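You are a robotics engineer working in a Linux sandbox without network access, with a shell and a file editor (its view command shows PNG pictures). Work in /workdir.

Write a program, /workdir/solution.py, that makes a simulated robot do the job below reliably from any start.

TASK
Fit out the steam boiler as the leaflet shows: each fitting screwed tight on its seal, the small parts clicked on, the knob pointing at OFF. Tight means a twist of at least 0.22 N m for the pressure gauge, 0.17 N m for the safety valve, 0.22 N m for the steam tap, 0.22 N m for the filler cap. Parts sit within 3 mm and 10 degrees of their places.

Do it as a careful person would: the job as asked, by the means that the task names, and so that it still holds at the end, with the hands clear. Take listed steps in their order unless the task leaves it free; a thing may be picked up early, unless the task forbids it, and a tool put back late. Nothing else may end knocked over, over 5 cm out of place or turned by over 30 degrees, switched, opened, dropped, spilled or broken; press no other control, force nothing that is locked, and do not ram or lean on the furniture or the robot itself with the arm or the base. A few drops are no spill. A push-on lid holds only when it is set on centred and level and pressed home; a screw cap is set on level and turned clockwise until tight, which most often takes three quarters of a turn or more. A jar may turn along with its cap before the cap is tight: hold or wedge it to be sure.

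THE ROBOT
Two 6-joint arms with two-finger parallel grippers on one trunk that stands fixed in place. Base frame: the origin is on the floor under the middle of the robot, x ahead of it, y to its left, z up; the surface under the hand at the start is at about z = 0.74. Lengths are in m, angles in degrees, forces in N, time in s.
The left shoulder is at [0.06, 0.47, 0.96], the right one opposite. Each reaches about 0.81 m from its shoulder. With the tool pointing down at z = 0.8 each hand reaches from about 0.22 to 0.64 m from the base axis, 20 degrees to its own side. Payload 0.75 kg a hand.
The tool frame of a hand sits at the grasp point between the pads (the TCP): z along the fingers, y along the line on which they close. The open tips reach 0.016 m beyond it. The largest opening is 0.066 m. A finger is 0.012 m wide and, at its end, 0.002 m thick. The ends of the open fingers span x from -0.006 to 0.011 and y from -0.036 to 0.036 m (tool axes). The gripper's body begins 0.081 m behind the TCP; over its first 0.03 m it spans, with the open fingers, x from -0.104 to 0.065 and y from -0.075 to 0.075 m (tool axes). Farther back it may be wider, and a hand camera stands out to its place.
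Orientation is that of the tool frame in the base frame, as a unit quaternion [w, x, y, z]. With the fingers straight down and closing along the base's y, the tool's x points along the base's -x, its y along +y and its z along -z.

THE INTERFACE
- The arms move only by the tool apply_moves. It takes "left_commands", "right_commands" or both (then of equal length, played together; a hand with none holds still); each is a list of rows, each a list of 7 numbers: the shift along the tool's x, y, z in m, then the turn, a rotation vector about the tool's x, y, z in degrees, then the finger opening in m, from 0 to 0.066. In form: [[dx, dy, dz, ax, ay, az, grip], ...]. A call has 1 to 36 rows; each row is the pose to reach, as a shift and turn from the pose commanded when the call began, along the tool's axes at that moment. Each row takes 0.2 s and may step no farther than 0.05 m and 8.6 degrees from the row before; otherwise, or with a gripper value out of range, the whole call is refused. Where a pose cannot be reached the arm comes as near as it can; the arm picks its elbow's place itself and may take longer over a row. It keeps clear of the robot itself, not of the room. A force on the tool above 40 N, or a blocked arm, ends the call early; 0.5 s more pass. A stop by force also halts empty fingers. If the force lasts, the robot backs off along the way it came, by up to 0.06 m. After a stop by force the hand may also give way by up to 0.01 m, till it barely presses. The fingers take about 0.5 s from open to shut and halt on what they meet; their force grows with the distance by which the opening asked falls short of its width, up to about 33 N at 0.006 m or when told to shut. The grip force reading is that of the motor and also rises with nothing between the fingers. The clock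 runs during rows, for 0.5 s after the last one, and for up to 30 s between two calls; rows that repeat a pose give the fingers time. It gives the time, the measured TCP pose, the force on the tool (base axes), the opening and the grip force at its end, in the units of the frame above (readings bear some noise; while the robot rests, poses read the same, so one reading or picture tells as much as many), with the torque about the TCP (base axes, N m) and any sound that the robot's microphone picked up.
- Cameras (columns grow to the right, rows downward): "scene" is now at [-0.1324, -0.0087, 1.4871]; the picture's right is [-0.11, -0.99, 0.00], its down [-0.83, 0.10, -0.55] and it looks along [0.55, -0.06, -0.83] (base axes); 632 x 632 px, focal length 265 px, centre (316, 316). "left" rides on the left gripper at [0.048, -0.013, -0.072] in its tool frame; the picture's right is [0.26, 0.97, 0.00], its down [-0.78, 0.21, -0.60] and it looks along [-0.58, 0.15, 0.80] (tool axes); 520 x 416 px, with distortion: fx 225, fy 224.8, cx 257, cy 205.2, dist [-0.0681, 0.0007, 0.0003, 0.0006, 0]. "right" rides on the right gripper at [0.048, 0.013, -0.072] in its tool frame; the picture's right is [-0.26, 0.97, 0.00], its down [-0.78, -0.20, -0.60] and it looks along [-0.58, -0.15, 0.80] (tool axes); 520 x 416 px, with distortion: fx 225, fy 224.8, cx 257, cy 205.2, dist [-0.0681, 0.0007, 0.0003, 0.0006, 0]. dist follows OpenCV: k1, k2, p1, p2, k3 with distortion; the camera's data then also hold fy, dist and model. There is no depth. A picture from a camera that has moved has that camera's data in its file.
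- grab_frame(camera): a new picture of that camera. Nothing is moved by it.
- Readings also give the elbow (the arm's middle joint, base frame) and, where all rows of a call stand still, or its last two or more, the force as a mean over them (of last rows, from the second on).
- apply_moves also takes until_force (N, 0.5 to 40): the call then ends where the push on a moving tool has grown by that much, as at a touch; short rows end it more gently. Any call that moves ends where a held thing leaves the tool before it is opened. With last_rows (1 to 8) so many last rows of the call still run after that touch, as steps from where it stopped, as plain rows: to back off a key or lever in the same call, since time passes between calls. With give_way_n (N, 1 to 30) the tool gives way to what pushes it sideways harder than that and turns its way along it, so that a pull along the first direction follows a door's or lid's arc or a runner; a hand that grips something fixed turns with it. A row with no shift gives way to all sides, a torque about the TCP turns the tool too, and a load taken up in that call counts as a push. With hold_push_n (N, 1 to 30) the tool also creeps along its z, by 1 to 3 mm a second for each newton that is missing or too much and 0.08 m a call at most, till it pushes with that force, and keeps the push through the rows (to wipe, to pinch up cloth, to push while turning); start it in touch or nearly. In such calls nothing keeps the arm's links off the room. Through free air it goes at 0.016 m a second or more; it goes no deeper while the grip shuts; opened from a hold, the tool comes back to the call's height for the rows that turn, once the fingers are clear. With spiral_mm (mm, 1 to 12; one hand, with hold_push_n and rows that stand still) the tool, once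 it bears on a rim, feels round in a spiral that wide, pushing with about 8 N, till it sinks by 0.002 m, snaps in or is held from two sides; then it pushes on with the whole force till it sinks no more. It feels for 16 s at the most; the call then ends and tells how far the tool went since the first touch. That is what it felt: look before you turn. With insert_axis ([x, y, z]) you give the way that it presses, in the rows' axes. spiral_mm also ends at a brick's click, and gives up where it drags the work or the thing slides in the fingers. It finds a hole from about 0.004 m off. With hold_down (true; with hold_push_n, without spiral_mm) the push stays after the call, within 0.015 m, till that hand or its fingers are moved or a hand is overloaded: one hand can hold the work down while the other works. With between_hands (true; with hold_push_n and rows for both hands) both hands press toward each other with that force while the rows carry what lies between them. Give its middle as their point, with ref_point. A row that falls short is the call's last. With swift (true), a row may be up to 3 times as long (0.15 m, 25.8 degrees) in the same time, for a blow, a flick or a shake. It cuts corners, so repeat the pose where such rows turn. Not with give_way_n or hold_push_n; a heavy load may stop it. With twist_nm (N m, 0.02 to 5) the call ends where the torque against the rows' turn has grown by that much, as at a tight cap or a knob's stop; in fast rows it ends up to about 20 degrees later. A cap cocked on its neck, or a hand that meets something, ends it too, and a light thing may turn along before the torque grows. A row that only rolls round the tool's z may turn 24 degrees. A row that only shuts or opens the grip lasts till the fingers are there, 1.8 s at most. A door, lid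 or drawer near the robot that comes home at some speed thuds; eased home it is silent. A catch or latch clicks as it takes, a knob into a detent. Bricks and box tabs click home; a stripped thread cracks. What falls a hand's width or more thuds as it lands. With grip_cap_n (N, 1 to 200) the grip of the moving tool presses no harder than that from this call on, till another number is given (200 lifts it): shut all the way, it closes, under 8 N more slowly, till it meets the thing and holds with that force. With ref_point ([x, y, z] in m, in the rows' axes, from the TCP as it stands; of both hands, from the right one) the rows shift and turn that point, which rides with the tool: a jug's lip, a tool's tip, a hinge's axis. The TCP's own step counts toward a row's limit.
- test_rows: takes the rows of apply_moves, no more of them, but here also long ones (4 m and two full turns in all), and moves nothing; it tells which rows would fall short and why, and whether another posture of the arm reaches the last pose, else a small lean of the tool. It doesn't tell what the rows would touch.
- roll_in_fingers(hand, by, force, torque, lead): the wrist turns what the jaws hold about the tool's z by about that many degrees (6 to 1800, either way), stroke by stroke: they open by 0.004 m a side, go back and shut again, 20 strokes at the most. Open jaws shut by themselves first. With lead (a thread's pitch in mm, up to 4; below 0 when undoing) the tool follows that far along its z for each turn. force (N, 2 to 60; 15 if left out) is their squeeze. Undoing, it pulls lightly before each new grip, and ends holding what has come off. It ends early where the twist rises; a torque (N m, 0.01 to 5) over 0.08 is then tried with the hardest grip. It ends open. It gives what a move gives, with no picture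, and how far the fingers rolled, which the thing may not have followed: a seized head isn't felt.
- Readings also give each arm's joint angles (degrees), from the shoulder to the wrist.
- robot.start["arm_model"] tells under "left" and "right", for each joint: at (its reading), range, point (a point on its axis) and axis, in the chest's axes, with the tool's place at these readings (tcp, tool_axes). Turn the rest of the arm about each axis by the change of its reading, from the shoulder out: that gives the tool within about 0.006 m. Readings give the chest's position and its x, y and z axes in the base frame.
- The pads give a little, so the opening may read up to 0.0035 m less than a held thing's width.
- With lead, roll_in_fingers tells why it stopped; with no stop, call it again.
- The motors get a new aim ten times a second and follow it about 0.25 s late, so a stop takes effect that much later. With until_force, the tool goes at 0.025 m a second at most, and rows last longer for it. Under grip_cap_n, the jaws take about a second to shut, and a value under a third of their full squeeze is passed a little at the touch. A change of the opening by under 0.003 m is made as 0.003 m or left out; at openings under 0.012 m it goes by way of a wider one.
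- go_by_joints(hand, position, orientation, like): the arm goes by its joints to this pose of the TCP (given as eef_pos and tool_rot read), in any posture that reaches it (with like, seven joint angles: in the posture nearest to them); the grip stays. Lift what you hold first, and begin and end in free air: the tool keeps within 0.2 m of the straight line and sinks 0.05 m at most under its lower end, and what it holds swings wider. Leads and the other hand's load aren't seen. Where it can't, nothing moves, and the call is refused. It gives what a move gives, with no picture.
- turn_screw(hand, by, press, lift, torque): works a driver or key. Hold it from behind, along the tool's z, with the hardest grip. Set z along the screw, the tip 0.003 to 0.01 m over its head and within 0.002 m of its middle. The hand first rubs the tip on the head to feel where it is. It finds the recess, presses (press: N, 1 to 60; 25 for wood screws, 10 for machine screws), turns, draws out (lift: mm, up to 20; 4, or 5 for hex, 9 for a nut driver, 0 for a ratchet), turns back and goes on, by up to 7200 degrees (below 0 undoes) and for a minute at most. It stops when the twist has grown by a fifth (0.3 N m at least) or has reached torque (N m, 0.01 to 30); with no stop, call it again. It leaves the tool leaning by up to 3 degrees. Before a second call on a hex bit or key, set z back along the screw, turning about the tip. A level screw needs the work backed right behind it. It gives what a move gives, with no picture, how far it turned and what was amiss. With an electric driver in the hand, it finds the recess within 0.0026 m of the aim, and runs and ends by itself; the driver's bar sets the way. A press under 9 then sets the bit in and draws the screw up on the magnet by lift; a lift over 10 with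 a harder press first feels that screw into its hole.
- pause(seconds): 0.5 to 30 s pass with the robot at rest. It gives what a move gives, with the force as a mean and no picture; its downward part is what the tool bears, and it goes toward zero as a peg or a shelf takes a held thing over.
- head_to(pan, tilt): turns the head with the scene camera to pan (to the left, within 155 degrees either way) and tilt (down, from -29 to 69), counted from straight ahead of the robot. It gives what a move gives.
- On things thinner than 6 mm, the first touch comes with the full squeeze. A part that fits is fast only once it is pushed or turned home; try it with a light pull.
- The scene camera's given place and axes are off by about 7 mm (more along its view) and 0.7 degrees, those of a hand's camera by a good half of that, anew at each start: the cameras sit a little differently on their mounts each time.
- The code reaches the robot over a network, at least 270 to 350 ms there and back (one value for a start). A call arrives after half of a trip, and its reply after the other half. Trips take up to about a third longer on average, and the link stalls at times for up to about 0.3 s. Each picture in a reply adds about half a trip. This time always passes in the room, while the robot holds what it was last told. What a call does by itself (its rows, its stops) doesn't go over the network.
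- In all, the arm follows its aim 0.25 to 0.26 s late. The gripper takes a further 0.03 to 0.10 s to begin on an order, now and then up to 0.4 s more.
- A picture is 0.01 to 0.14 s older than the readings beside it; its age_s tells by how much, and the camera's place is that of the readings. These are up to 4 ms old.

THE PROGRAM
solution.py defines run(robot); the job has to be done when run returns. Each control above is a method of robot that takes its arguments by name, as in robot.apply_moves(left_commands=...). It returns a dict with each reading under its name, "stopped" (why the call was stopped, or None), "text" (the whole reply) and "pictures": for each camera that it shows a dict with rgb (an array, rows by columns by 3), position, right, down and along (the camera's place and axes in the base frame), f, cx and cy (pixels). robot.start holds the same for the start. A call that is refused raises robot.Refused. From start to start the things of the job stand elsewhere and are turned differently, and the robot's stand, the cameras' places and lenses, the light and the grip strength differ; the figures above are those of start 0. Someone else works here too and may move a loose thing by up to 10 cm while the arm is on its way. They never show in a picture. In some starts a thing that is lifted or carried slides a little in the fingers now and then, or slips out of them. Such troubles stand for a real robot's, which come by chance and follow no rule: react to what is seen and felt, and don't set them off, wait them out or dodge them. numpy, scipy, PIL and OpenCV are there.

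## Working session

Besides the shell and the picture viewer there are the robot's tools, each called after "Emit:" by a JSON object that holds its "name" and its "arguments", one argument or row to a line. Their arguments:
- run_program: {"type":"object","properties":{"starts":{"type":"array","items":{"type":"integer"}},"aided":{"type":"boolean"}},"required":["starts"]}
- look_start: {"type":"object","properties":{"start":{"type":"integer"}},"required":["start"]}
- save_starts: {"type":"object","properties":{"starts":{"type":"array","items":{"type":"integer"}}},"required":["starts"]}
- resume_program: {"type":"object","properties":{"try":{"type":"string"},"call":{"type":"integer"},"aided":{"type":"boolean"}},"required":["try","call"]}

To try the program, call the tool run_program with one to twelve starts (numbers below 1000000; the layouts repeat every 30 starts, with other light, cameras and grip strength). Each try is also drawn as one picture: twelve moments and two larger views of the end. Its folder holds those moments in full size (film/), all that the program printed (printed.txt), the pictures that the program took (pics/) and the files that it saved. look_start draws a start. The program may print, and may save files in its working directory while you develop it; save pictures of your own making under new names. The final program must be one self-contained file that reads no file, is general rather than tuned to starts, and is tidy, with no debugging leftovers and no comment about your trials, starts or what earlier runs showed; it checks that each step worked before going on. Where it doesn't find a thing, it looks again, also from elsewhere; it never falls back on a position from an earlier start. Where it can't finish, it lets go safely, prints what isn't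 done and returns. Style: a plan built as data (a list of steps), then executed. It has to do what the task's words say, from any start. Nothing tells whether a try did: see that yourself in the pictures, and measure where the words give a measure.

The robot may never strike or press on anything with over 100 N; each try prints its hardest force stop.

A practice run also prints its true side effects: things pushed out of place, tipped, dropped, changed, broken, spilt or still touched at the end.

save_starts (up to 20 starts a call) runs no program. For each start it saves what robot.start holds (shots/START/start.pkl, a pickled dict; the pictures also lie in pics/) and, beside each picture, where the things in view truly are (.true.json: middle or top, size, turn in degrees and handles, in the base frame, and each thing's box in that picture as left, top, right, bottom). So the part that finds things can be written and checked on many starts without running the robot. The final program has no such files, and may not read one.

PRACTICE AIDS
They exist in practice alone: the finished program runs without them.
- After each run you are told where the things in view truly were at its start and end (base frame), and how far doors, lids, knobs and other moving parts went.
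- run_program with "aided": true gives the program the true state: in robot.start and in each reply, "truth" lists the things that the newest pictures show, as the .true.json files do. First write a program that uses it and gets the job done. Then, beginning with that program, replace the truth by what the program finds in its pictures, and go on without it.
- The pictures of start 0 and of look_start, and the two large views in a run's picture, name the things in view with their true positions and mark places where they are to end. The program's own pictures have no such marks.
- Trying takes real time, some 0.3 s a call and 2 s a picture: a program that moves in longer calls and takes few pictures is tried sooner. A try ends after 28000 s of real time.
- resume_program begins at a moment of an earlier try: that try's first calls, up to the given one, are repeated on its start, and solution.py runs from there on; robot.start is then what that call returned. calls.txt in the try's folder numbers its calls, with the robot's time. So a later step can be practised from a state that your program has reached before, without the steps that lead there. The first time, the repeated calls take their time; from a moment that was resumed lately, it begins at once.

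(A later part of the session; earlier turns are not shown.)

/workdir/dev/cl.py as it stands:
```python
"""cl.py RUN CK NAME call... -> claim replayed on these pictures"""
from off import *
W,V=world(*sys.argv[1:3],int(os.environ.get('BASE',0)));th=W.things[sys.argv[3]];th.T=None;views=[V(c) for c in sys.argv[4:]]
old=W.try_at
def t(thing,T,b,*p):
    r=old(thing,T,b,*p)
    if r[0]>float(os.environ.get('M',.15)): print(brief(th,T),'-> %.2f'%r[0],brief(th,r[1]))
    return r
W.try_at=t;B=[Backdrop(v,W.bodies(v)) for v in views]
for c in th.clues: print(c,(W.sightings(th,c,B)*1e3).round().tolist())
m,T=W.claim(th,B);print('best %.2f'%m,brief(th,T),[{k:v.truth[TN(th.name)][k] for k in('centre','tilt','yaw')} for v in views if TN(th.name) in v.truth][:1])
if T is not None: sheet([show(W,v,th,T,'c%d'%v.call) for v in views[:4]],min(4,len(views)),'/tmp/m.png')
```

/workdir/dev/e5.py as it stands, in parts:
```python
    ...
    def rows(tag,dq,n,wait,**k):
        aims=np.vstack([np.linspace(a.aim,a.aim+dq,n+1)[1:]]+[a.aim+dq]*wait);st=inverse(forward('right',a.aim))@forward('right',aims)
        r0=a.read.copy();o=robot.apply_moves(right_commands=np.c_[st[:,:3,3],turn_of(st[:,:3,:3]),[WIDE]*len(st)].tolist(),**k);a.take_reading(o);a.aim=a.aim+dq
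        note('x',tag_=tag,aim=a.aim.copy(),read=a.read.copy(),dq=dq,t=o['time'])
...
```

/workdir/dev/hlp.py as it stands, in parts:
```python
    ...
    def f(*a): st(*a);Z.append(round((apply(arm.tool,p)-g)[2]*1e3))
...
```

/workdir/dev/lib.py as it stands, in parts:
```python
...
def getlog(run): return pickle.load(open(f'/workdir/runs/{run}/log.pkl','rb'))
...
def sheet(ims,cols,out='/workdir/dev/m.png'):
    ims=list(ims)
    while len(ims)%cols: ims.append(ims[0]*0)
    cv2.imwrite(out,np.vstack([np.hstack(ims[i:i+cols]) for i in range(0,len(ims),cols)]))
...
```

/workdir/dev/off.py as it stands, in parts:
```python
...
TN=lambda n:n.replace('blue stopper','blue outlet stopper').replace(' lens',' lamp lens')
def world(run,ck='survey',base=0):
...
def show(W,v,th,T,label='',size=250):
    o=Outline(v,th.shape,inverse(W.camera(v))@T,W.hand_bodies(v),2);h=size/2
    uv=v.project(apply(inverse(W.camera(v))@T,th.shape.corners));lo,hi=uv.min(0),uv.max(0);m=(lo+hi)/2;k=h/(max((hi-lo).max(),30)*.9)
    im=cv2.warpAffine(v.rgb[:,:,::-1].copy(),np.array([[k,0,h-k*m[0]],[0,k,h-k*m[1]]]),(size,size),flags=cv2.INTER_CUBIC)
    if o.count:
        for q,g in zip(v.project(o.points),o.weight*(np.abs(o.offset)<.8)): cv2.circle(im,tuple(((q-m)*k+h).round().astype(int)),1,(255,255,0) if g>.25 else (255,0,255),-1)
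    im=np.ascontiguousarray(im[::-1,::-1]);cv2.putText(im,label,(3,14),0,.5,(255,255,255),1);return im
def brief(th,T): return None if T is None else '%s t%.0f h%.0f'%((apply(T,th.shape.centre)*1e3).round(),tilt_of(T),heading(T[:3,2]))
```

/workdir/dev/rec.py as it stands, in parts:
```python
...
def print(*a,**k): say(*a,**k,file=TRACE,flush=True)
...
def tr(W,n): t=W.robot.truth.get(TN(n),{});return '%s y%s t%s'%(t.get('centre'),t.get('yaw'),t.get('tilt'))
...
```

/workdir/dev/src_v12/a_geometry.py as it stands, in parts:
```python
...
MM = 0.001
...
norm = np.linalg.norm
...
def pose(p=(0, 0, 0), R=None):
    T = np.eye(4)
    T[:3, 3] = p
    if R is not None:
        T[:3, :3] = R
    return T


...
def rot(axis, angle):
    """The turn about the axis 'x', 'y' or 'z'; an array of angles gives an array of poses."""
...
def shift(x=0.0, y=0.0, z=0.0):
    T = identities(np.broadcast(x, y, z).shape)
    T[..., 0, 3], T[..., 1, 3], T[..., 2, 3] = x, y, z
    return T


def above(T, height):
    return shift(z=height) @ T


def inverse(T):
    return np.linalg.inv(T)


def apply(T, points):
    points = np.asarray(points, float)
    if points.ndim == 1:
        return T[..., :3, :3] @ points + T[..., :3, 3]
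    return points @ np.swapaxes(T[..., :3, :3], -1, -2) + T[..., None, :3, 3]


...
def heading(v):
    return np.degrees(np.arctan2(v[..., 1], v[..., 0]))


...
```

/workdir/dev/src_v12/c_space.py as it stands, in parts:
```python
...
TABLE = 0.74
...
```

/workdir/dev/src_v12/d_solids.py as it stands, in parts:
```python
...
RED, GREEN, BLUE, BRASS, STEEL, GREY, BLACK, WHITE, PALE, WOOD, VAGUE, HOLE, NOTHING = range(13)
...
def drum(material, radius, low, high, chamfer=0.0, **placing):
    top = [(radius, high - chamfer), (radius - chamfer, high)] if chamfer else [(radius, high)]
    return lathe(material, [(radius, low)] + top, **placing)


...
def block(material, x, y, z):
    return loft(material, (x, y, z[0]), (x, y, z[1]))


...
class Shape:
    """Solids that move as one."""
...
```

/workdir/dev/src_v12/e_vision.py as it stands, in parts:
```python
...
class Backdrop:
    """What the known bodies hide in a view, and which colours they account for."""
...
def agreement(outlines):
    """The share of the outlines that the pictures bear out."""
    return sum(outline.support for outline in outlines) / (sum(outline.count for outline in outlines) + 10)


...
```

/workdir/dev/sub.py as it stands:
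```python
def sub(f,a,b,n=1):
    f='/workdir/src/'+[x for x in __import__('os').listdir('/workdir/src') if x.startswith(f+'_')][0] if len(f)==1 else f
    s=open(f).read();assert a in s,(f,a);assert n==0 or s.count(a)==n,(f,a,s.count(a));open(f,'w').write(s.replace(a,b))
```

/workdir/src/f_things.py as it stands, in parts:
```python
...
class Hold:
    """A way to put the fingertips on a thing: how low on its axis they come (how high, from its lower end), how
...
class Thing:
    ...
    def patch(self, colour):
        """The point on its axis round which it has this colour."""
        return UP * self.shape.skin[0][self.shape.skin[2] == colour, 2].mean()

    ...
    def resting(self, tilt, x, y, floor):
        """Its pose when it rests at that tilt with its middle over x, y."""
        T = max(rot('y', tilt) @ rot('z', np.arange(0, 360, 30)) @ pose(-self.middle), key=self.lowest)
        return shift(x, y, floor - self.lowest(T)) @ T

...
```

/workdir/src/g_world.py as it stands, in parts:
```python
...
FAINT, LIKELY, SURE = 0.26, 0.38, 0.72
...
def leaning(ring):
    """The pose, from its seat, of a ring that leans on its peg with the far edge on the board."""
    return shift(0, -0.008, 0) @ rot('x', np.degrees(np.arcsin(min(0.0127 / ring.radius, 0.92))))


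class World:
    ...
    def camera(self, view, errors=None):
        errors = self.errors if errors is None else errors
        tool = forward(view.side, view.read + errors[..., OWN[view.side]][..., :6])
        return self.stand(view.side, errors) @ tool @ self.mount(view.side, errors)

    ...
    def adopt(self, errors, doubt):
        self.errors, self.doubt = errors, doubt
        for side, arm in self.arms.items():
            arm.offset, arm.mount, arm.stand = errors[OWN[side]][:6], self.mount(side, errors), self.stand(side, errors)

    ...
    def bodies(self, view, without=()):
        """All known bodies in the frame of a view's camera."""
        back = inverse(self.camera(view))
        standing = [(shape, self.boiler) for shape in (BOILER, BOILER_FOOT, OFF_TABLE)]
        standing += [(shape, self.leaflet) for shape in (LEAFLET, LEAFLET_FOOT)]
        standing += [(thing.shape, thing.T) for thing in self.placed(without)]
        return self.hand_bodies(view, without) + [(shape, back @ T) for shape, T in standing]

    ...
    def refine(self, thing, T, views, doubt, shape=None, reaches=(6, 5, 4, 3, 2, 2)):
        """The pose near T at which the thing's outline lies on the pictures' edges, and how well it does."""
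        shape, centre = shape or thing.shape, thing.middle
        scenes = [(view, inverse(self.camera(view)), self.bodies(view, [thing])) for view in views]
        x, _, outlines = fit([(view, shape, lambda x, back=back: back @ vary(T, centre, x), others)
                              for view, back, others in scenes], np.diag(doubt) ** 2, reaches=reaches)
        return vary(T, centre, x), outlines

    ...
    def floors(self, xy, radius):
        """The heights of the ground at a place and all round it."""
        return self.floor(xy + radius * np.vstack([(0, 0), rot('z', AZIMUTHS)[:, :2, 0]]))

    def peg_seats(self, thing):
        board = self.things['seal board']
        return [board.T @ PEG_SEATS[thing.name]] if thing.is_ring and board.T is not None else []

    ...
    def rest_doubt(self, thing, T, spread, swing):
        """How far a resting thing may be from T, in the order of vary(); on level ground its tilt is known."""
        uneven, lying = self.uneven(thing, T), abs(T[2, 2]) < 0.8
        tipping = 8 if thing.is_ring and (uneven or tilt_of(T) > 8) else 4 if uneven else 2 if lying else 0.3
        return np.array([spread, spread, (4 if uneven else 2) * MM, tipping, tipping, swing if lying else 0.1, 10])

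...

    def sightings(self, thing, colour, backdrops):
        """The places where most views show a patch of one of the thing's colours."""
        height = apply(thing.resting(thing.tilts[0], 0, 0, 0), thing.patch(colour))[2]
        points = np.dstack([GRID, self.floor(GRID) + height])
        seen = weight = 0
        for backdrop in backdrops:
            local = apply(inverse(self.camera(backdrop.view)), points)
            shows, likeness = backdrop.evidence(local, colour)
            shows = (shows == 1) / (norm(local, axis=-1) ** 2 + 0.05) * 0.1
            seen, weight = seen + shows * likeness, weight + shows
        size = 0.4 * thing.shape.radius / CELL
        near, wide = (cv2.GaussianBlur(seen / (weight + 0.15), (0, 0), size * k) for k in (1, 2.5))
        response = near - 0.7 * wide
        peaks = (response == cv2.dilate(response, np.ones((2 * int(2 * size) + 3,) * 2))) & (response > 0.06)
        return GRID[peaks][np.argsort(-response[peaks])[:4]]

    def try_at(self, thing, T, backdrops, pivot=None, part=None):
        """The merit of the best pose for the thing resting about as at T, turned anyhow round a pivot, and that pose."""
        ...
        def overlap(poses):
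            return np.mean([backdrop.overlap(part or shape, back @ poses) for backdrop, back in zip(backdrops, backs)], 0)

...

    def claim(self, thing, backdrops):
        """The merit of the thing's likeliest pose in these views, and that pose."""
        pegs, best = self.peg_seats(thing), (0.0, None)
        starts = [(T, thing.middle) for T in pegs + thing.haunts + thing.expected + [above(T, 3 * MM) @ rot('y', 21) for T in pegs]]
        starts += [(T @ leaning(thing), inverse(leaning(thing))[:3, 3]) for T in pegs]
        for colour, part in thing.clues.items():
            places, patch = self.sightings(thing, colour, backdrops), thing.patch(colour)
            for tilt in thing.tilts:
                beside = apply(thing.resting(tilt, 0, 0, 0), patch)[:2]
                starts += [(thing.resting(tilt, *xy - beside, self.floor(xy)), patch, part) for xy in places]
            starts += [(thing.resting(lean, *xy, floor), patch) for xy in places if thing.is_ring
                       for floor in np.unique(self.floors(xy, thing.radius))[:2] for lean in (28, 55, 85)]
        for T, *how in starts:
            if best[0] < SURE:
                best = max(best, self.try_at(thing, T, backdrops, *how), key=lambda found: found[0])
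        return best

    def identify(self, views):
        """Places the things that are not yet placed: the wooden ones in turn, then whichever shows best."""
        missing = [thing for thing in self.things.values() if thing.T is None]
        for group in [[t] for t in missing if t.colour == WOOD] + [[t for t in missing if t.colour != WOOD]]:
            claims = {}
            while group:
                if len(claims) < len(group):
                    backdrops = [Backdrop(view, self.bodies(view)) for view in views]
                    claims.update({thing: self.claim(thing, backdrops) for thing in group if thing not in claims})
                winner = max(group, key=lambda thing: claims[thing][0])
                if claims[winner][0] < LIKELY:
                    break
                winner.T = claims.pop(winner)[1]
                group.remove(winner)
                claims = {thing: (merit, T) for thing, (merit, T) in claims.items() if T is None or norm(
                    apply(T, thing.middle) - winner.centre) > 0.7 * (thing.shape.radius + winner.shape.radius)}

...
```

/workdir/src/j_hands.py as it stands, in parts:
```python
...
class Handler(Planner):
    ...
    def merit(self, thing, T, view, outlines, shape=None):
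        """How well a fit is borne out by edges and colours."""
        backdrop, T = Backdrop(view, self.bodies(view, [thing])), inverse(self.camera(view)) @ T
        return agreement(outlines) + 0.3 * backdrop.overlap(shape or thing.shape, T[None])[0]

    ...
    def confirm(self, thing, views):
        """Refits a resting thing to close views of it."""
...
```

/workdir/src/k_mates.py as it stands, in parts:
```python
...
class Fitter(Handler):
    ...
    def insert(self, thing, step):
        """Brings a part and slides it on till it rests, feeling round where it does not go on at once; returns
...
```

View /tmp/m.png

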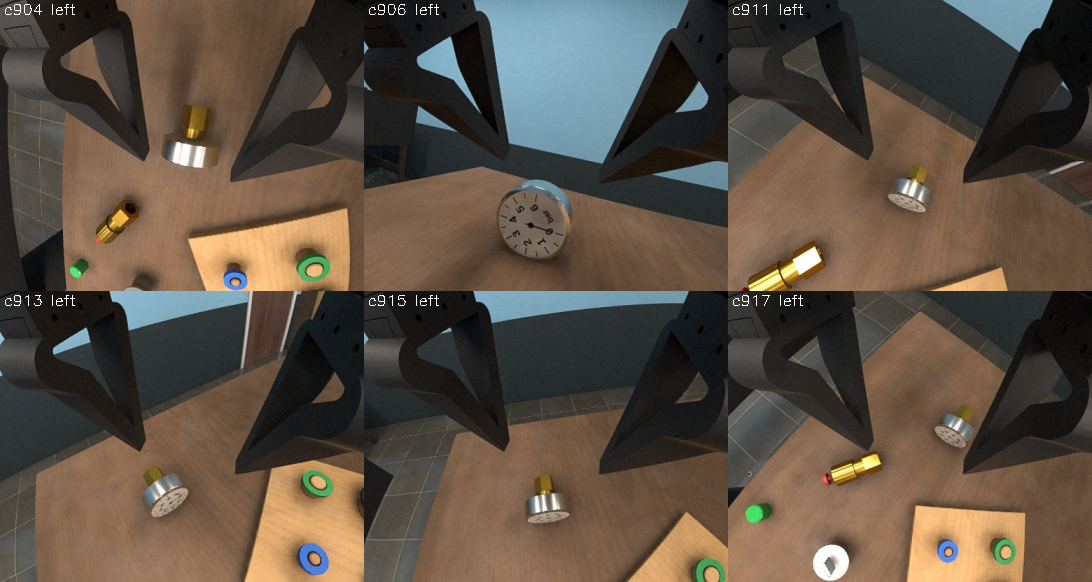

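```bash
cd /workdir/dev; M=-1 python3 cl.py 090_start100 survey 'pressure gauge' 911 913 915 | cut -c1-150
```

```text
8 [[391.0, 532.0], [335.0, 448.0]]
3 [[319.0, 428.0], [391.0, 572.0]]
[391. 532. 763.] t0 h0 -> 0.00 None
[335. 448. 763.] t0 h0 -> 0.00 None
[371. 532. 760.] t63 h0 -> 0.14 [396. 555. 761.] t66 h-95
[315. 448. 760.] t63 h0 -> 0.20 [323. 424. 761.] t68 h40
[368. 532. 765.] t90 h0 -> 0.13 [393. 564. 763.] t87 h-79
[312. 448. 765.] t90 h0 -> 0.23 [319. 434. 765.] t92 h108
[391. 532. 763.] t180 h0 -> 0.23 [390. 565. 763.] t180 h-86
[335. 448. 763.] t180 h0 -> 0.27 [333. 446. 763.] t180 h116
[319. 428. 763.] t0 h0 -> 0.32 [318. 423. 763.] t0 h159
[391. 572. 763.] t0 h0 -> 0.20 [392. 574. 763.] t0 h-26
[328. 428. 760.] t63 h0 -> 0.33 [311. 417. 759.] t62 h-136
[400. 572. 760.] t63 h0 -> 0.14 [384. 563. 760.] t63 h-123
[330. 428. 765.] t90 h0 -> 0.39 [314. 417. 765.] t89 h-123
[402. 572. 765.] t90 h0 -> 0.19 [404. 565. 762.] t82 h-12
[319. 428. 763.] t180 h0 -> 0.29 [323. 429. 763.] t180 h-156
[391. 572. 763.] t180 h0 -> 0.21 [391. 565. 763.] t180 h-95
best 0.39 [314. 417. 765.] t89 h-123 [{'centre': [0.396, 0.549, 0.765], 'tilt': 91, 'yaw': -177.0}]
```

View /tmp/m.png

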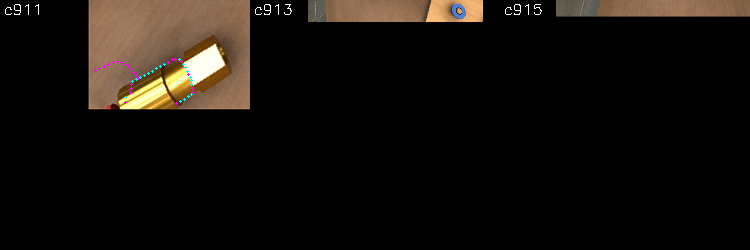

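```bash
cd /workdir/dev; grep -n 'VAGUE' ../src/*.py | cut -c1-170; cat > /tmp/e.py <<'E'
import sys;sys.path.insert(0,'/workdir/dev')
from sub import sub
sub('d',"(samples[:, 6] < VAGUE)","(samples[:, 6] != HOLE)")
sub('e',"VAGUE: 0 * r, HOLE: 0 * r, NOTHING: brown * (1 - black)}","VAGUE: 0.35 + 0.65 * grey, HOLE: 0 * r,\n            NOTHING: brown * (1 - black)}")
sub('e',"colourless = (STEEL, GREY, BLACK, WHITE, PALE)","colourless = (STEEL, GREY, BLACK, WHITE, PALE, VAGUE)")
sub('f',"self.clues[BRASS] = Shape(*(solid for solid in solids if solid.material == BRASS))","self.clues[BRASS] = Shape(*(solid for solid in solids if solid.material != PALE))")
sub('f',"[drum(STEEL, 12.5, 0, 22), drum(STEEL, 18, 22, 24, sides=32), block(STEEL, (-7, 7), (-2.5, 2.5), (24, 38))]","[drum(VAGUE, 12.5, 0, 22), drum(STEEL, 18, 22, 24, sides=32), block(VAGUE, (-7, 7), (-2.5, 2.5), (24, 38))]")
E
python3 /tmp/e.py;  M=.3 python3 cl.py 090_start100 survey 'pressure gauge' 911 913 915 | cut -c1-150; cp /tmp/m.png /tmp/m1.png;  M=.3 python3 cl.py 090_start100 survey 'pressure gauge' 906 | cut -c1-150; cat > cf.py <<'E'
"""R=run cf.py START:CALL ... -> confirm replayed from the logged fit"""
from off import *
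ims=[];cache={}
for a in sys.argv[1:]:
    run,c=a.split(':')[:2];run=run if '_' in run else os.environ['R']+'_start'+run
    if run not in cache: cache={run:world(run,os.environ.get('CK','survey'))}
    W,V=cache[run];i,f=[(i,f) for i,(n,f,o) in enumerate(W.L) if n=='note:fit' and W.cnt[i]<=int(c)][-1];th=W.things[f['name']]
    W.adopt(f['errors'],W.doubt);v=V(W.cnt[i]);t=v.truth.get(TN(th.name),{});th.T=f['T']@rot('z',float(os.environ.get('SPIN',0)))
    try: W.confirm(th,[v])
    except Trouble as e: print(e)
    T,o=W.refine(th,th.T,[v],np.full(7,1e-5),reaches=(2,));m=W.merit(th,T,v,o)
    print(a,th.name,'was %.2f now %.2f'%(f['merit'],m),brief(th,th.T),'head %.0f'%heading(th.T[:3,0]),'|',t.get('centre'),t.get('tilt'),t.get('yaw'))
    ims.append(show(W,v,th,th.T,'%.2f'%m))
sheet(ims,min(4,len(ims)),'/tmp/m.png')
E
R=090 python3 cf.py 102:172 102:784 102:797 108:786
```

```text
../src/d_solids.py:5:RED, GREEN, BLUE, BRASS, STEEL, GREY, BLACK, WHITE, PALE, WOOD, VAGUE, HOLE, NOTHING = range(13)
../src/d_solids.py:119:        samples = samples[~buried & (samples[:, 6] < VAGUE)]
../src/e_vision.py:27:            WOOD: brown * ramp(r / level, 1.25, 1.5), VAGUE: 0 * r, HOLE: 0 * r, NOTHING: brown * (1 - black)}
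../src/e_vision.py:140:        alone = (material[1] == material[2]) | (material[1] == VAGUE)
../src/e_vision.py:159:        contrast = np.clip(np.maximum(fall[0], 0.5 * (fall[0] - fall[1])) + 0.5 * (inner == VAGUE)[:, None], 0, 1)
../src/f_things.py:170:        Thing('fitting board', WOOD, [board] + [drum(VAGUE, radius, 10, 20, at=at) for at, radius in FITTING_PEGS],
../src/f_things.py:180:               drum(VAGUE, 24.75, 27.5, 45, 1.6, sides=32), drum(PALE, 22.4, 45, 45.05, sides=32)],
8 [[391.0, 532.0], [335.0, 448.0]]
3 [[319.0, 428.0], [391.0, 572.0]]
best 0.26 [325. 437. 767.] t96 h61 [{'centre': [0.396, 0.549, 0.765], 'tilt': 91, 'yaw': -177.0}]
8 [[399.0, 528.0]]
3 []
best 0.00 None [{'centre': [0.396, 0.549, 0.765], 'tilt': 91, 'yaw': -177.0}]
102:172 strainer was 0.36 now 0.49 [594.  37. 758.] t0 h77 head 60 | [0.6, 0.032, 0.759] 0 -163.0
102:784 strainer was 0.18 now 0.43 [634.  97. 757.] t1 h32 head -175 | [0.637, 0.089, 0.759] 0 -167.0
102:797 strainer was 0.22 now 0.39 [634.  95. 757.] t0 h-29 head 5 | [0.637, 0.089, 0.759] 0 -167.0
108:786 strainer was 0.98 now 0.81 [564. 422. 760.] t0 h-153 head 80 | [0.569, 0.416, 0.759] 0 15.0
```

View /tmp/m.png

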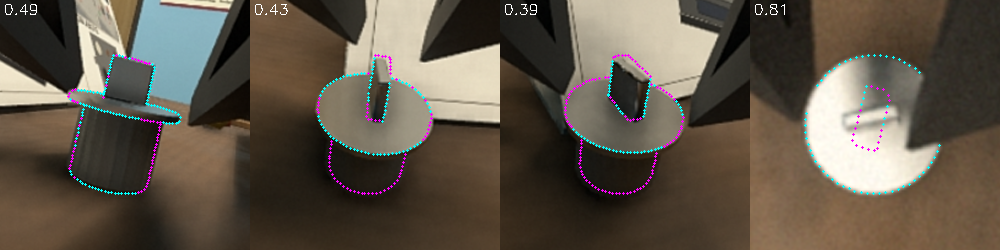

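```bash
cd /workdir/dev; python3 - <<'E'
from sub import sub
sub('j',"if thing.period == 360:","if thing.period >= 180:")
sub('f',"Hold(6, 25)]","Hold(6, 25, leans=(80, 135))]")
E
cat > /tmp/t.py <<'E'
import sys;sys.path.insert(0,'/workdir/dev')
from off import *
W,V=world('090_start100');th=W.things['pressure gauge'];th.T=None
views=[V(c) for c in (911,913,915,906)];B=[Backdrop(v,W.bodies(v)) for v in views]
T=shift(.395,.531)@rot('z',-87)@th.resting(90,0,0,TABLE)
T2,o=W.refine(th,T,views[:3],W.rest_doubt(th,T,.005,10));print(brief(th,T2),agreement(o),[b.overlap(th.shape,(inverse(W.camera(b.view))@T2)[None]) for b in B],[b.overlap(th.clues[BRASS],(inverse(W.camera(b.view))@T2)[None]) for b in B])
print(apply(T2,th.patch(BRASS)),apply(T2,th.middle),W.try_at(th,T2,B[:3])[0])
ims=[show(W,v,th,T2) for v in views]
for v in views: v.rgb=np.dstack([v.maps[BRASS],v.maps[PALE],v.maps[VAGUE]]);ims.append(show(W,v,th,T2))
sheet(ims,4,'/tmp/m.png')
E
python3 /tmp/t.py
```

```text
[391. 549. 764.] t91 h-88 0.5281954351277536 [array([0.35]), array([0.18]), array([0.29]), array([-0.41])] [array([0.53]), array([0.51]), array([0.49]), array([-0.])]
[0.39 0.56 0.76] [0.39 0.53 0.76] 0.5068279195896147
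```

View /tmp/m.png

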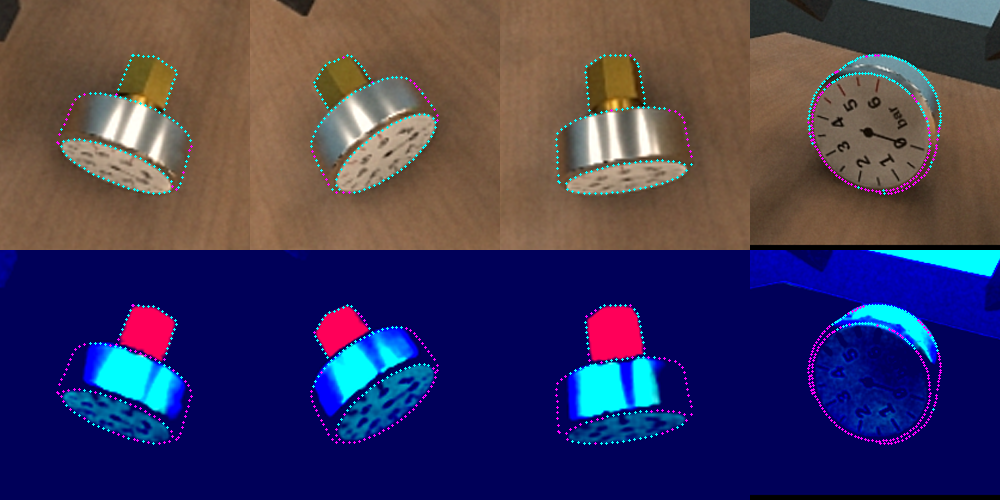

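```bash
cd /workdir/dev; python3 - <<'E'
from sub import sub
sub('g','''    def sightings(self, thing, colour, backdrops):
        """The places where most views show a patch of one of the thing's colours."""
        height = apply(thing.resting(thing.tilts[0], 0, 0, 0), thing.patch(colour))[2]
''','''    def sightings(self, thing, colour, height, backdrops):
        """The places where most views show a patch of one of the thing's colours, that high over the ground."""
''')
s=open('/workdir/src/g_world.py').read()
a=s.index('    def claim(');b=s.index('    def identify(')
s=s[:a]+'''    def leads(self, thing, backdrops):
        """Yields the poses round which a thing is to be sought, likely ones first, with the rest of what try_at takes."""
        pegs = self.peg_seats(thing)
        for T in pegs + thing.haunts + thing.expected + [above(T, 3 * MM) @ rot('y', 21) for T in pegs]:
            yield T, thing.middle
        for T in pegs:
            yield T @ leaning(thing), inverse(leaning(thing))[:3, 3]
        for tilt, (colour, part) in product(thing.tilts, thing.clues.items()):
            patch = thing.patch(colour)
            *beside, height = apply(thing.resting(tilt, 0, 0, 0), patch)
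            places = self.sightings(thing, colour, height, backdrops)
            for xy in places:
                yield thing.resting(tilt, *xy - beside, self.floor(xy)), patch, part
            for xy, lean in product(places, (28, 55, 85) * thing.is_ring):
                for floor in np.unique(self.floors(xy, thing.radius))[:2]:
                    yield thing.resting(lean, *xy, floor), patch

    def claim(self, thing, backdrops):
        """The merit of the thing's likeliest pose in these views, and that pose."""
        best = (0.0, None)
        for T, *how in self.leads(thing, backdrops):
            best = max(best, self.try_at(thing, T, backdrops, *how), key=lambda found: found[0])
            if best[0] >= SURE:
                break
        return best

'''+s[b:]
open('/workdir/src/g_world.py','w').write(s)
sub('/workdir/dev/cl.py',"for c in th.clues: print(c,(W.sightings(th,c,B)*1e3).round().tolist())\n","")
E
M=.3 python3 cl.py 090_start100 survey 'pressure gauge' 911 913 915 | cut -c1-150; cat > slips.py <<'E'
from lib import *
import glob
for f in sorted(glob.glob('/workdir/runs/%s*/log.pkl'%sys.argv[1])):
    run=f.split('/')[-2]
    try: L=getlog(run)
    except Exception: continue
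    calls=[(n,k,o) for n,k,o in L if not n.startswith('note') and n!='start'];tr={};prev=None
    for i,(n,k,o) in enumerate(calls):
        t=o.get('truth') or [];t=t.get('things',[]) if isinstance(t,dict) else t
        if 'left the tool' in (o.get('stopped') or '') and prev:
            s='left' if 'left hand' in o['stopped'] else 'right';rows=k.get(s+'_commands',[[0]*7])
            if rows[-1][6]==0 and tr:
                p=np.array(prev[s+'_eef_pos']);name=min(tr,key=lambda n:norm(np.array(tr[n]['centre'])-p));after=None
                for _,_,o2 in calls[i+2:i+30]:
                    t2=o2.get('truth') or [];t2=t2.get('things',[]) if isinstance(t2,dict) else t2
                    for a in t2:
                        if a['name']==name and after is None: after=a
                print(run,'c%d t%.0f'%(i+1,o['time']),name,tr[name]['centre'],'t%d'%tr[name]['tilt'],o['stopped'][11:18],'/',len(rows),'hand',np.round(o[s+'_eef_pos'],2),'w%.0f'%(o[s+'_gripper_width']*1e3),'->',after and (after['centre'],after['tilt']))
        for a in t: tr[a['name']]=a
        if 'left_eef_pos' in o: prev=o
E
python3 slips.py '0[5-9]' | cut -c1-190
```

```text
[402. 568. 765.] t90 h0 -> 0.58 [391. 549. 765.] t91 h-88
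best 0.58 [391. 549. 765.] t91 h-88 [{'centre': [0.396, 0.549, 0.765], 'tilt': 91, 'yaw': -177.0}]
054_start1 c13 t136 filler cap [0.459, -0.172, 0.803] t0 row 6 ( / 14 hand [ 0.44 -0.14  0.95] w36 -> None
067_start3 c366 t864 safety valve [0.545, -0.045, 0.882] t0 row 22  / 22 hand [ 0.55 -0.05  0.93] w0 -> ([0.545, -0.045, 0.882], 0)
067_start3 c371 t879 safety valve [0.545, -0.045, 0.882] t0 row 22  / 22 hand [ 0.55 -0.05  0.93] w0 -> ([0.545, -0.045, 0.882], 0)
067_start3 c439 t1051 safety valve [0.545, -0.045, 0.882] t0 row 21  / 22 hand [ 0.55 -0.05  0.93] w0 -> ([0.545, -0.045, 0.882], 0)
067_start3 c444 t1062 safety valve [0.545, -0.045, 0.882] t0 row 13  / 22 hand [ 0.55 -0.05  0.93] w0 -> ([0.545, -0.045, 0.882], 0)
067_start3 c449 t1075 safety valve [0.545, -0.045, 0.882] t0 row 17  / 22 hand [ 0.55 -0.05  0.93] w0 -> ([0.545, -0.045, 0.882], 0)
067_start3 c454 t1088 safety valve [0.545, -0.045, 0.882] t0 row 21  / 22 hand [ 0.55 -0.05  0.93] w0 -> ([0.545, -0.045, 0.882], 0)
067_start3 c588 t1498 safety valve [0.545, -0.045, 0.882] t0 row 21  / 22 hand [ 0.55 -0.05  0.93] w0 -> ([0.545, -0.045, 0.882], 0)
067_start3 c593 t1513 safety valve [0.545, -0.045, 0.882] t0 row 21  / 22 hand [ 0.55 -0.05  0.93] w0 -> ([0.545, -0.045, 0.882], 0)
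067_start3 c598 t1528 safety valve [0.545, -0.045, 0.882] t0 row 22  / 22 hand [ 0.55 -0.05  0.93] w0 -> ([0.545, -0.045, 0.882], 0)
067_start3 c615 t1586 safety valve [0.545, -0.045, 0.882] t0 row 21  / 22 hand [ 0.55 -0.05  0.93] w0 -> ([0.545, -0.045, 0.882], 0)
067_start3 c620 t1599 safety valve [0.545, -0.045, 0.882] t0 row 19  / 22 hand [ 0.55 -0.05  0.93] w0 -> ([0.545, -0.045, 0.882], 0)
069_start36 c662 t1011 safety valve [0.306, -0.061, 0.753] t89 row 7 ( / 28 hand [0.32 0.02 0.92] w6 -> None
069_start36 c1308 t2500 filler cap [0.491, -0.14, 0.765] t5 row 1 ( / 5 hand [ 0.53 -0.04  0.88] w29 -> None
072_start76 c351 t786 green seal [0.544, -0.04, 0.866] t56 ght han / 1 hand [ 0.54 -0.04  0.88] w26 -> ([0.542, -0.039, 0.889], 56)
076_start37 c110 t251 green seal [0.501, 0.492, 0.764] t1 row 2 ( / 2 hand [0.51 0.49 0.78] w12 -> ([0.501, 0.492, 0.764], 0)
076_start37 c187 t364 green seal [0.499, 0.49, 0.768] t2 row 8 ( / 8 hand [0.5  0.49 0.79] w10 -> ([0.499, 0.489, 0.764], 0)
076_start60 c67 t178 black seal [0.486, 0.282, 0.768] t0 row 2 ( / 2 hand [0.49 0.28 0.79] w31 -> ([0.486, 0.281, 0.764], 0)
076_start60 c88 t207 black seal [0.487, 0.282, 0.768] t2 row 2 ( / 2 hand [0.49 0.28 0.79] w34 -> ([0.488, 0.281, 0.764], 0)
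076_start60 c169 t320 black seal [0.488, 0.281, 0.768] t2 row 7 ( / 7 hand [0.49 0.28 0.79] w34 -> ([0.487, 0.281, 0.764], 0)
076_start60 c220 t397 green seal [0.518, 0.343, 0.768] t0 row 2 ( / 2 hand [0.52 0.34 0.79] w8 -> ([0.519, 0.343, 0.764], 0)
076_start60 c309 t519 green seal [0.518, 0.343, 0.768] t4 row 7 ( / 7 hand [0.52 0.34 0.79] w10 -> ([0.518, 0.343, 0.764], 0)
076_start61 c101 t239 green seal [0.582, 0.447, 0.768] t1 row 2 ( / 2 hand [0.59 0.45 0.79] w5 -> ([0.582, 0.447, 0.764], 0)
076_start61 c122 t269 green seal [0.581, 0.446, 0.766] t1 row 7 ( / 7 hand [0.58 0.45 0.79] w11 -> ([0.582, 0.446, 0.764], 0)
076_start62 c112 t252 black seal [0.637, 0.277, 0.769] t4 row 2 ( / 2 hand [0.64 0.28 0.79] w36 -> ([0.637, 0.277, 0.764], 0)
076_start62 c131 t278 black seal [0.638, 0.278, 0.768] t0 row 2 ( / 2 hand [0.64 0.28 0.79] w33 -> ([0.641, 0.256, 0.766], 22)
076_start62 c260 t458 green seal [0.613, 0.34, 0.768] t1 row 2 ( / 2 hand [0.62 0.34 0.79] w9 -> ([0.613, 0.34, 0.764], 0)
076_start62 c281 t487 green seal [0.614, 0.34, 0.768] t6 row 2 ( / 2 hand [0.61 0.34 0.79] w17 -> ([0.614, 0.34, 0.764], 0)
076_start64 c100 t211 black seal [0.609, 0.354, 0.767] t0 row 2 ( / 2 hand [0.61 0.35 0.79] w34 -> ([0.609, 0.354, 0.764], 0)
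076_start64 c120 t238 black seal [0.608, 0.355, 0.768] t0 row 2 ( / 2 hand [0.61 0.35 0.79] w32 -> ([0.608, 0.355, 0.764], 0)
076_start64 c217 t369 black seal [0.607, 0.356, 0.768] t1 row 4 ( / 7 hand [0.61 0.36 0.79] w29 -> ([0.608, 0.355, 0.764], 0)
076_start65 c96 t234 green seal [0.563, 0.395, 0.768] t1 row 2 ( / 2 hand [0.56 0.39 0.79] w15 -> ([0.56, 0.395, 0.764], 0)
076_start65 c179 t355 green seal [0.56, 0.394, 0.768] t4 row 7 ( / 7 hand [0.56 0.39 0.79] w3 -> ([0.56, 0.394, 0.764], 0)
076_start69 c68 t178 black seal [0.596, 0.354, 0.768] t0 row 2 ( / 2 hand [0.6  0.35 0.79] w31 -> ([0.596, 0.354, 0.764], 0)
076_start69 c93 t214 black seal [0.595, 0.355, 0.768] t1 row 2 ( / 2 hand [0.6  0.35 0.79] w35 -> ([0.597, 0.355, 0.764], 0)
076_start69 c170 t326 black seal [0.6, 0.352, 0.768] t1 row 7 ( / 7 hand [0.6  0.35 0.79] w35 -> ([0.59, 0.333, 0.772], 2)
076_start70 c71 t183 black seal [0.566, 0.388, 0.768] t1 row 4 ( / 9 hand [0.57 0.38 0.8 ] w29 -> ([0.565, 0.387, 0.764], 0)
076_start70 c120 t252 black seal [0.564, 0.387, 0.767] t3 row 4 ( / 9 hand [0.57 0.39 0.8 ] w30 -> ([0.564, 0.387, 0.764], 0)
076_start70 c144 t283 black seal [0.562, 0.387, 0.768] t0 row 2 ( / 2 hand [0.57 0.39 0.79] w28 -> ([0.564, 0.384, 0.764], 0)
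076_start70 c226 t400 black seal [0.562, 0.388, 0.765] t0 row 8 ( / 8 hand [0.57 0.38 0.79] w23 -> ([0.563, 0.364, 0.765], 24)
076_start70 c287 t486 green seal [0.528, 0.454, 0.768] t1 row 2 ( / 2 hand [0.53 0.45 0.79] w12 -> ([0.529, 0.453, 0.764], 0)
076_start70 c288 t487 green seal [0.529, 0.453, 0.764] t0 ft hand / 1 hand [0.53 0.45 0.79] w0 -> ([0.529, 0.453, 0.764], 0)
076_start70 c308 t515 green seal [0.528, 0.453, 0.768] t0 row 2 ( / 2 hand [0.53 0.45 0.79] w13 -> ([0.529, 0.454, 0.764], 0)
076_start70 c355 t580 green seal [0.53, 0.452, 0.77] t14 ft hand / 1 hand [0.53 0.45 0.78] w26 -> ([0.529, 0.452, 0.77], 16)
076_start71 c72 t191 black seal [0.427, 0.246, 0.768] t1 row 3 ( / 9 hand [0.43 0.25 0.8 ] w25 -> ([0.427, 0.246, 0.764], 0)
076_start71 c121 t266 black seal [0.425, 0.246, 0.768] t0 row 2 ( / 2 hand [0.43 0.25 0.79] w32 -> ([0.426, 0.245, 0.764], 0)
076_start71 c139 t293 black seal [0.425, 0.246, 0.766] t0 row 2 ( / 2 hand [0.43 0.25 0.78] w32 -> ([0.425, 0.243, 0.764], 0)
076_start71 c223 t422 green seal [0.397, 0.308, 0.768] t0 row 4 ( / 7 hand [0.4  0.31 0.79] w2 -> ([0.398, 0.309, 0.764], 0)
076_start71 c270 t497 green seal [0.397, 0.309, 0.768] t0 row 2 ( / 2 hand [0.4  0.31 0.79] w11 -> ([0.399, 0.309, 0.764], 0)
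076_start71 c290 t526 green seal [0.4, 0.309, 0.768] t2 row 2 ( / 2 hand [0.4  0.31 0.78] w0 -> ([0.4, 0.309, 0.764], 0)
076_start74 c122 t266 black seal [0.582, 0.434, 0.765] t0 row 8 ( / 8 hand [0.59 0.43 0.78] w33 -> ([0.582, 0.43, 0.764], 0)
076_start74 c184 t357 green seal [0.553, 0.494, 0.768] t1 row 2 ( / 2 hand [0.56 0.5  0.79] w16 -> ([0.553, 0.494, 0.764], 0)
076_start74 c266 t471 green seal [0.548, 0.493, 0.767] t3 row 5 ( / 10 hand [0.55 0.49 0.8 ] w9 -> ([0.546, 0.493, 0.764], 0)
076_start76 c140 t276 black seal [0.535, 0.279, 0.768] t0 row 3 ( / 7 hand [0.54 0.28 0.79] w30 -> ([0.536, 0.279, 0.764], 0)
076_start76 c180 t336 black seal [0.532, 0.281, 0.768] t0 row 2 ( / 2 hand [0.54 0.28 0.79] w31 -> ([0.535, 0.281, 0.764], 0)
076_start76 c201 t362 black seal [0.535, 0.281, 0.768] t0 row 2 ( / 2 hand [0.54 0.28 0.79] w28 -> ([0.539, 0.301, 0.768], 15)
076_start79 c156 t323 black seal [0.534, 0.332, 0.768] t1 row 4 ( / 9 hand [0.54 0.33 0.8 ] w32 -> ([0.534, 0.332, 0.764], 0)
076_start79 c212 t403 black seal [0.53, 0.332, 0.769] t3 row 2 ( / 2 hand [0.54 0.33 0.79] w32 -> ([0.532, 0.332, 0.764], 0)
076_start79 c242 t444 black seal [0.533, 0.332, 0.769] t2 row 2 ( / 2 hand [0.54 0.33 0.79] w34 -> ([0.534, 0.332, 0.764], 0)
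076_start79 c331 t573 green seal [0.532, 0.403, 0.764] t0 row 8 ( / 8 hand [0.54 0.4  0.79] w8 -> ([0.534, 0.404, 0.764], 0)
077_start70 c89 t201 black seal [0.564, 0.39, 0.768] t1 ft hand / 1 hand [0.57 0.39 0.78] w50 -> ([0.563, 0.391, 0.767], 1)
078_start37 c99 t218 black seal [0.547, 0.446, 0.767] t17 row 2 ( / 2 hand [0.54 0.41 0.79] w0 -> ([0.548, 0.449, 0.764], 30)
078_start37 c163 t312 red seal [0.492, 0.384, 0.765] t9 row 2 ( / 2 hand [0.47 0.38 0.78] w0 -> ([0.498, 0.39, 0.763], 64)
078_start60 c69 t186 black seal [0.493, 0.285, 0.769] t15 row 5 ( / 9 hand [0.46 0.28 0.8 ] w0 -> ([0.498, 0.289, 0.764], 29)
078_start60 c92 t227 green seal [0.526, 0.339, 0.767] t20 row 2 ( / 2 hand [0.52 0.37 0.79] w0 -> ([0.53, 0.336, 0.763], 54)
078_start69 c69 t187 black seal [0.6, 0.346, 0.77] t7 row 8 ( / 9 hand [0.59 0.37 0.81] w0 -> ([0.601, 0.347, 0.764], 0)
078_start69 c95 t227 green seal [0.625, 0.409, 0.771] t34 row 2 ( / 2 hand [0.61 0.43 0.78] w0 -> ([0.629, 0.405, 0.763], 55)
080_start60 c207 t424 green seal [0.529, 0.287, 0.805] t179 row 11  / 17 hand [0.56 0.09 0.92] w0 -> ([0.695, -0.018, 0.752], 49)
082_start70 c325 t587 green seal [0.494, -0.044, 0.86] t33 row 2 ( / 2 hand [ 0.49 -0.03  0.88] w0 -> ([0.496, -0.045, 0.86], 22)
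083_start69 c239 t490 green seal [0.338, 0.003, 0.789] t0 row 13  / 13 hand [ 0.54 -0.03  0.92] w0 -> ([0.562, 0.004, 0.842], 180)
083_start69 c347 t666 green seal [0.546, -0.046, 0.86] t149 row 10  / 11 hand [ 0.53 -0.03  0.9 ] w0 -> ([0.546, -0.046, 0.86], 148)
083_start69 c870 t1712 pressure gauge [0.348, 0.001, 0.797] t1 row 4 ( / 27 hand [ 0.34 -0.01  0.87] w0 -> ([0.34, 0.104, 0.765], 91)
090_start100 c608 t1059 pressure gauge [0.6, 0.139, 0.793] t62 row 5 ( / 20 hand [0.58 0.17 0.9 ] w0 -> ([0.569, 0.051, 0.762], 180)
090_start108 c1163 t2250 steam tap [0.38, -0.544, 0.751] t95 row 12  / 14 hand [ 0.37 -0.54  0.79] w0 -> ([0.37, -0.55, 0.751], 95)
090_start94 c1140 t1939 blue seal [0.548, 0.154, 0.861] t57 row 2 ( / 2 hand [0.54 0.16 0.9 ] w0 -> ([0.552, 0.153, 0.856], 90)
090_start95 c933 t1630 safety valve [0.336, 0.293, 0.753] t90 row 11  / 11 hand [0.33 0.26 0.8 ] w0 -> ([0.334, 0.278, 0.753], 90)
```

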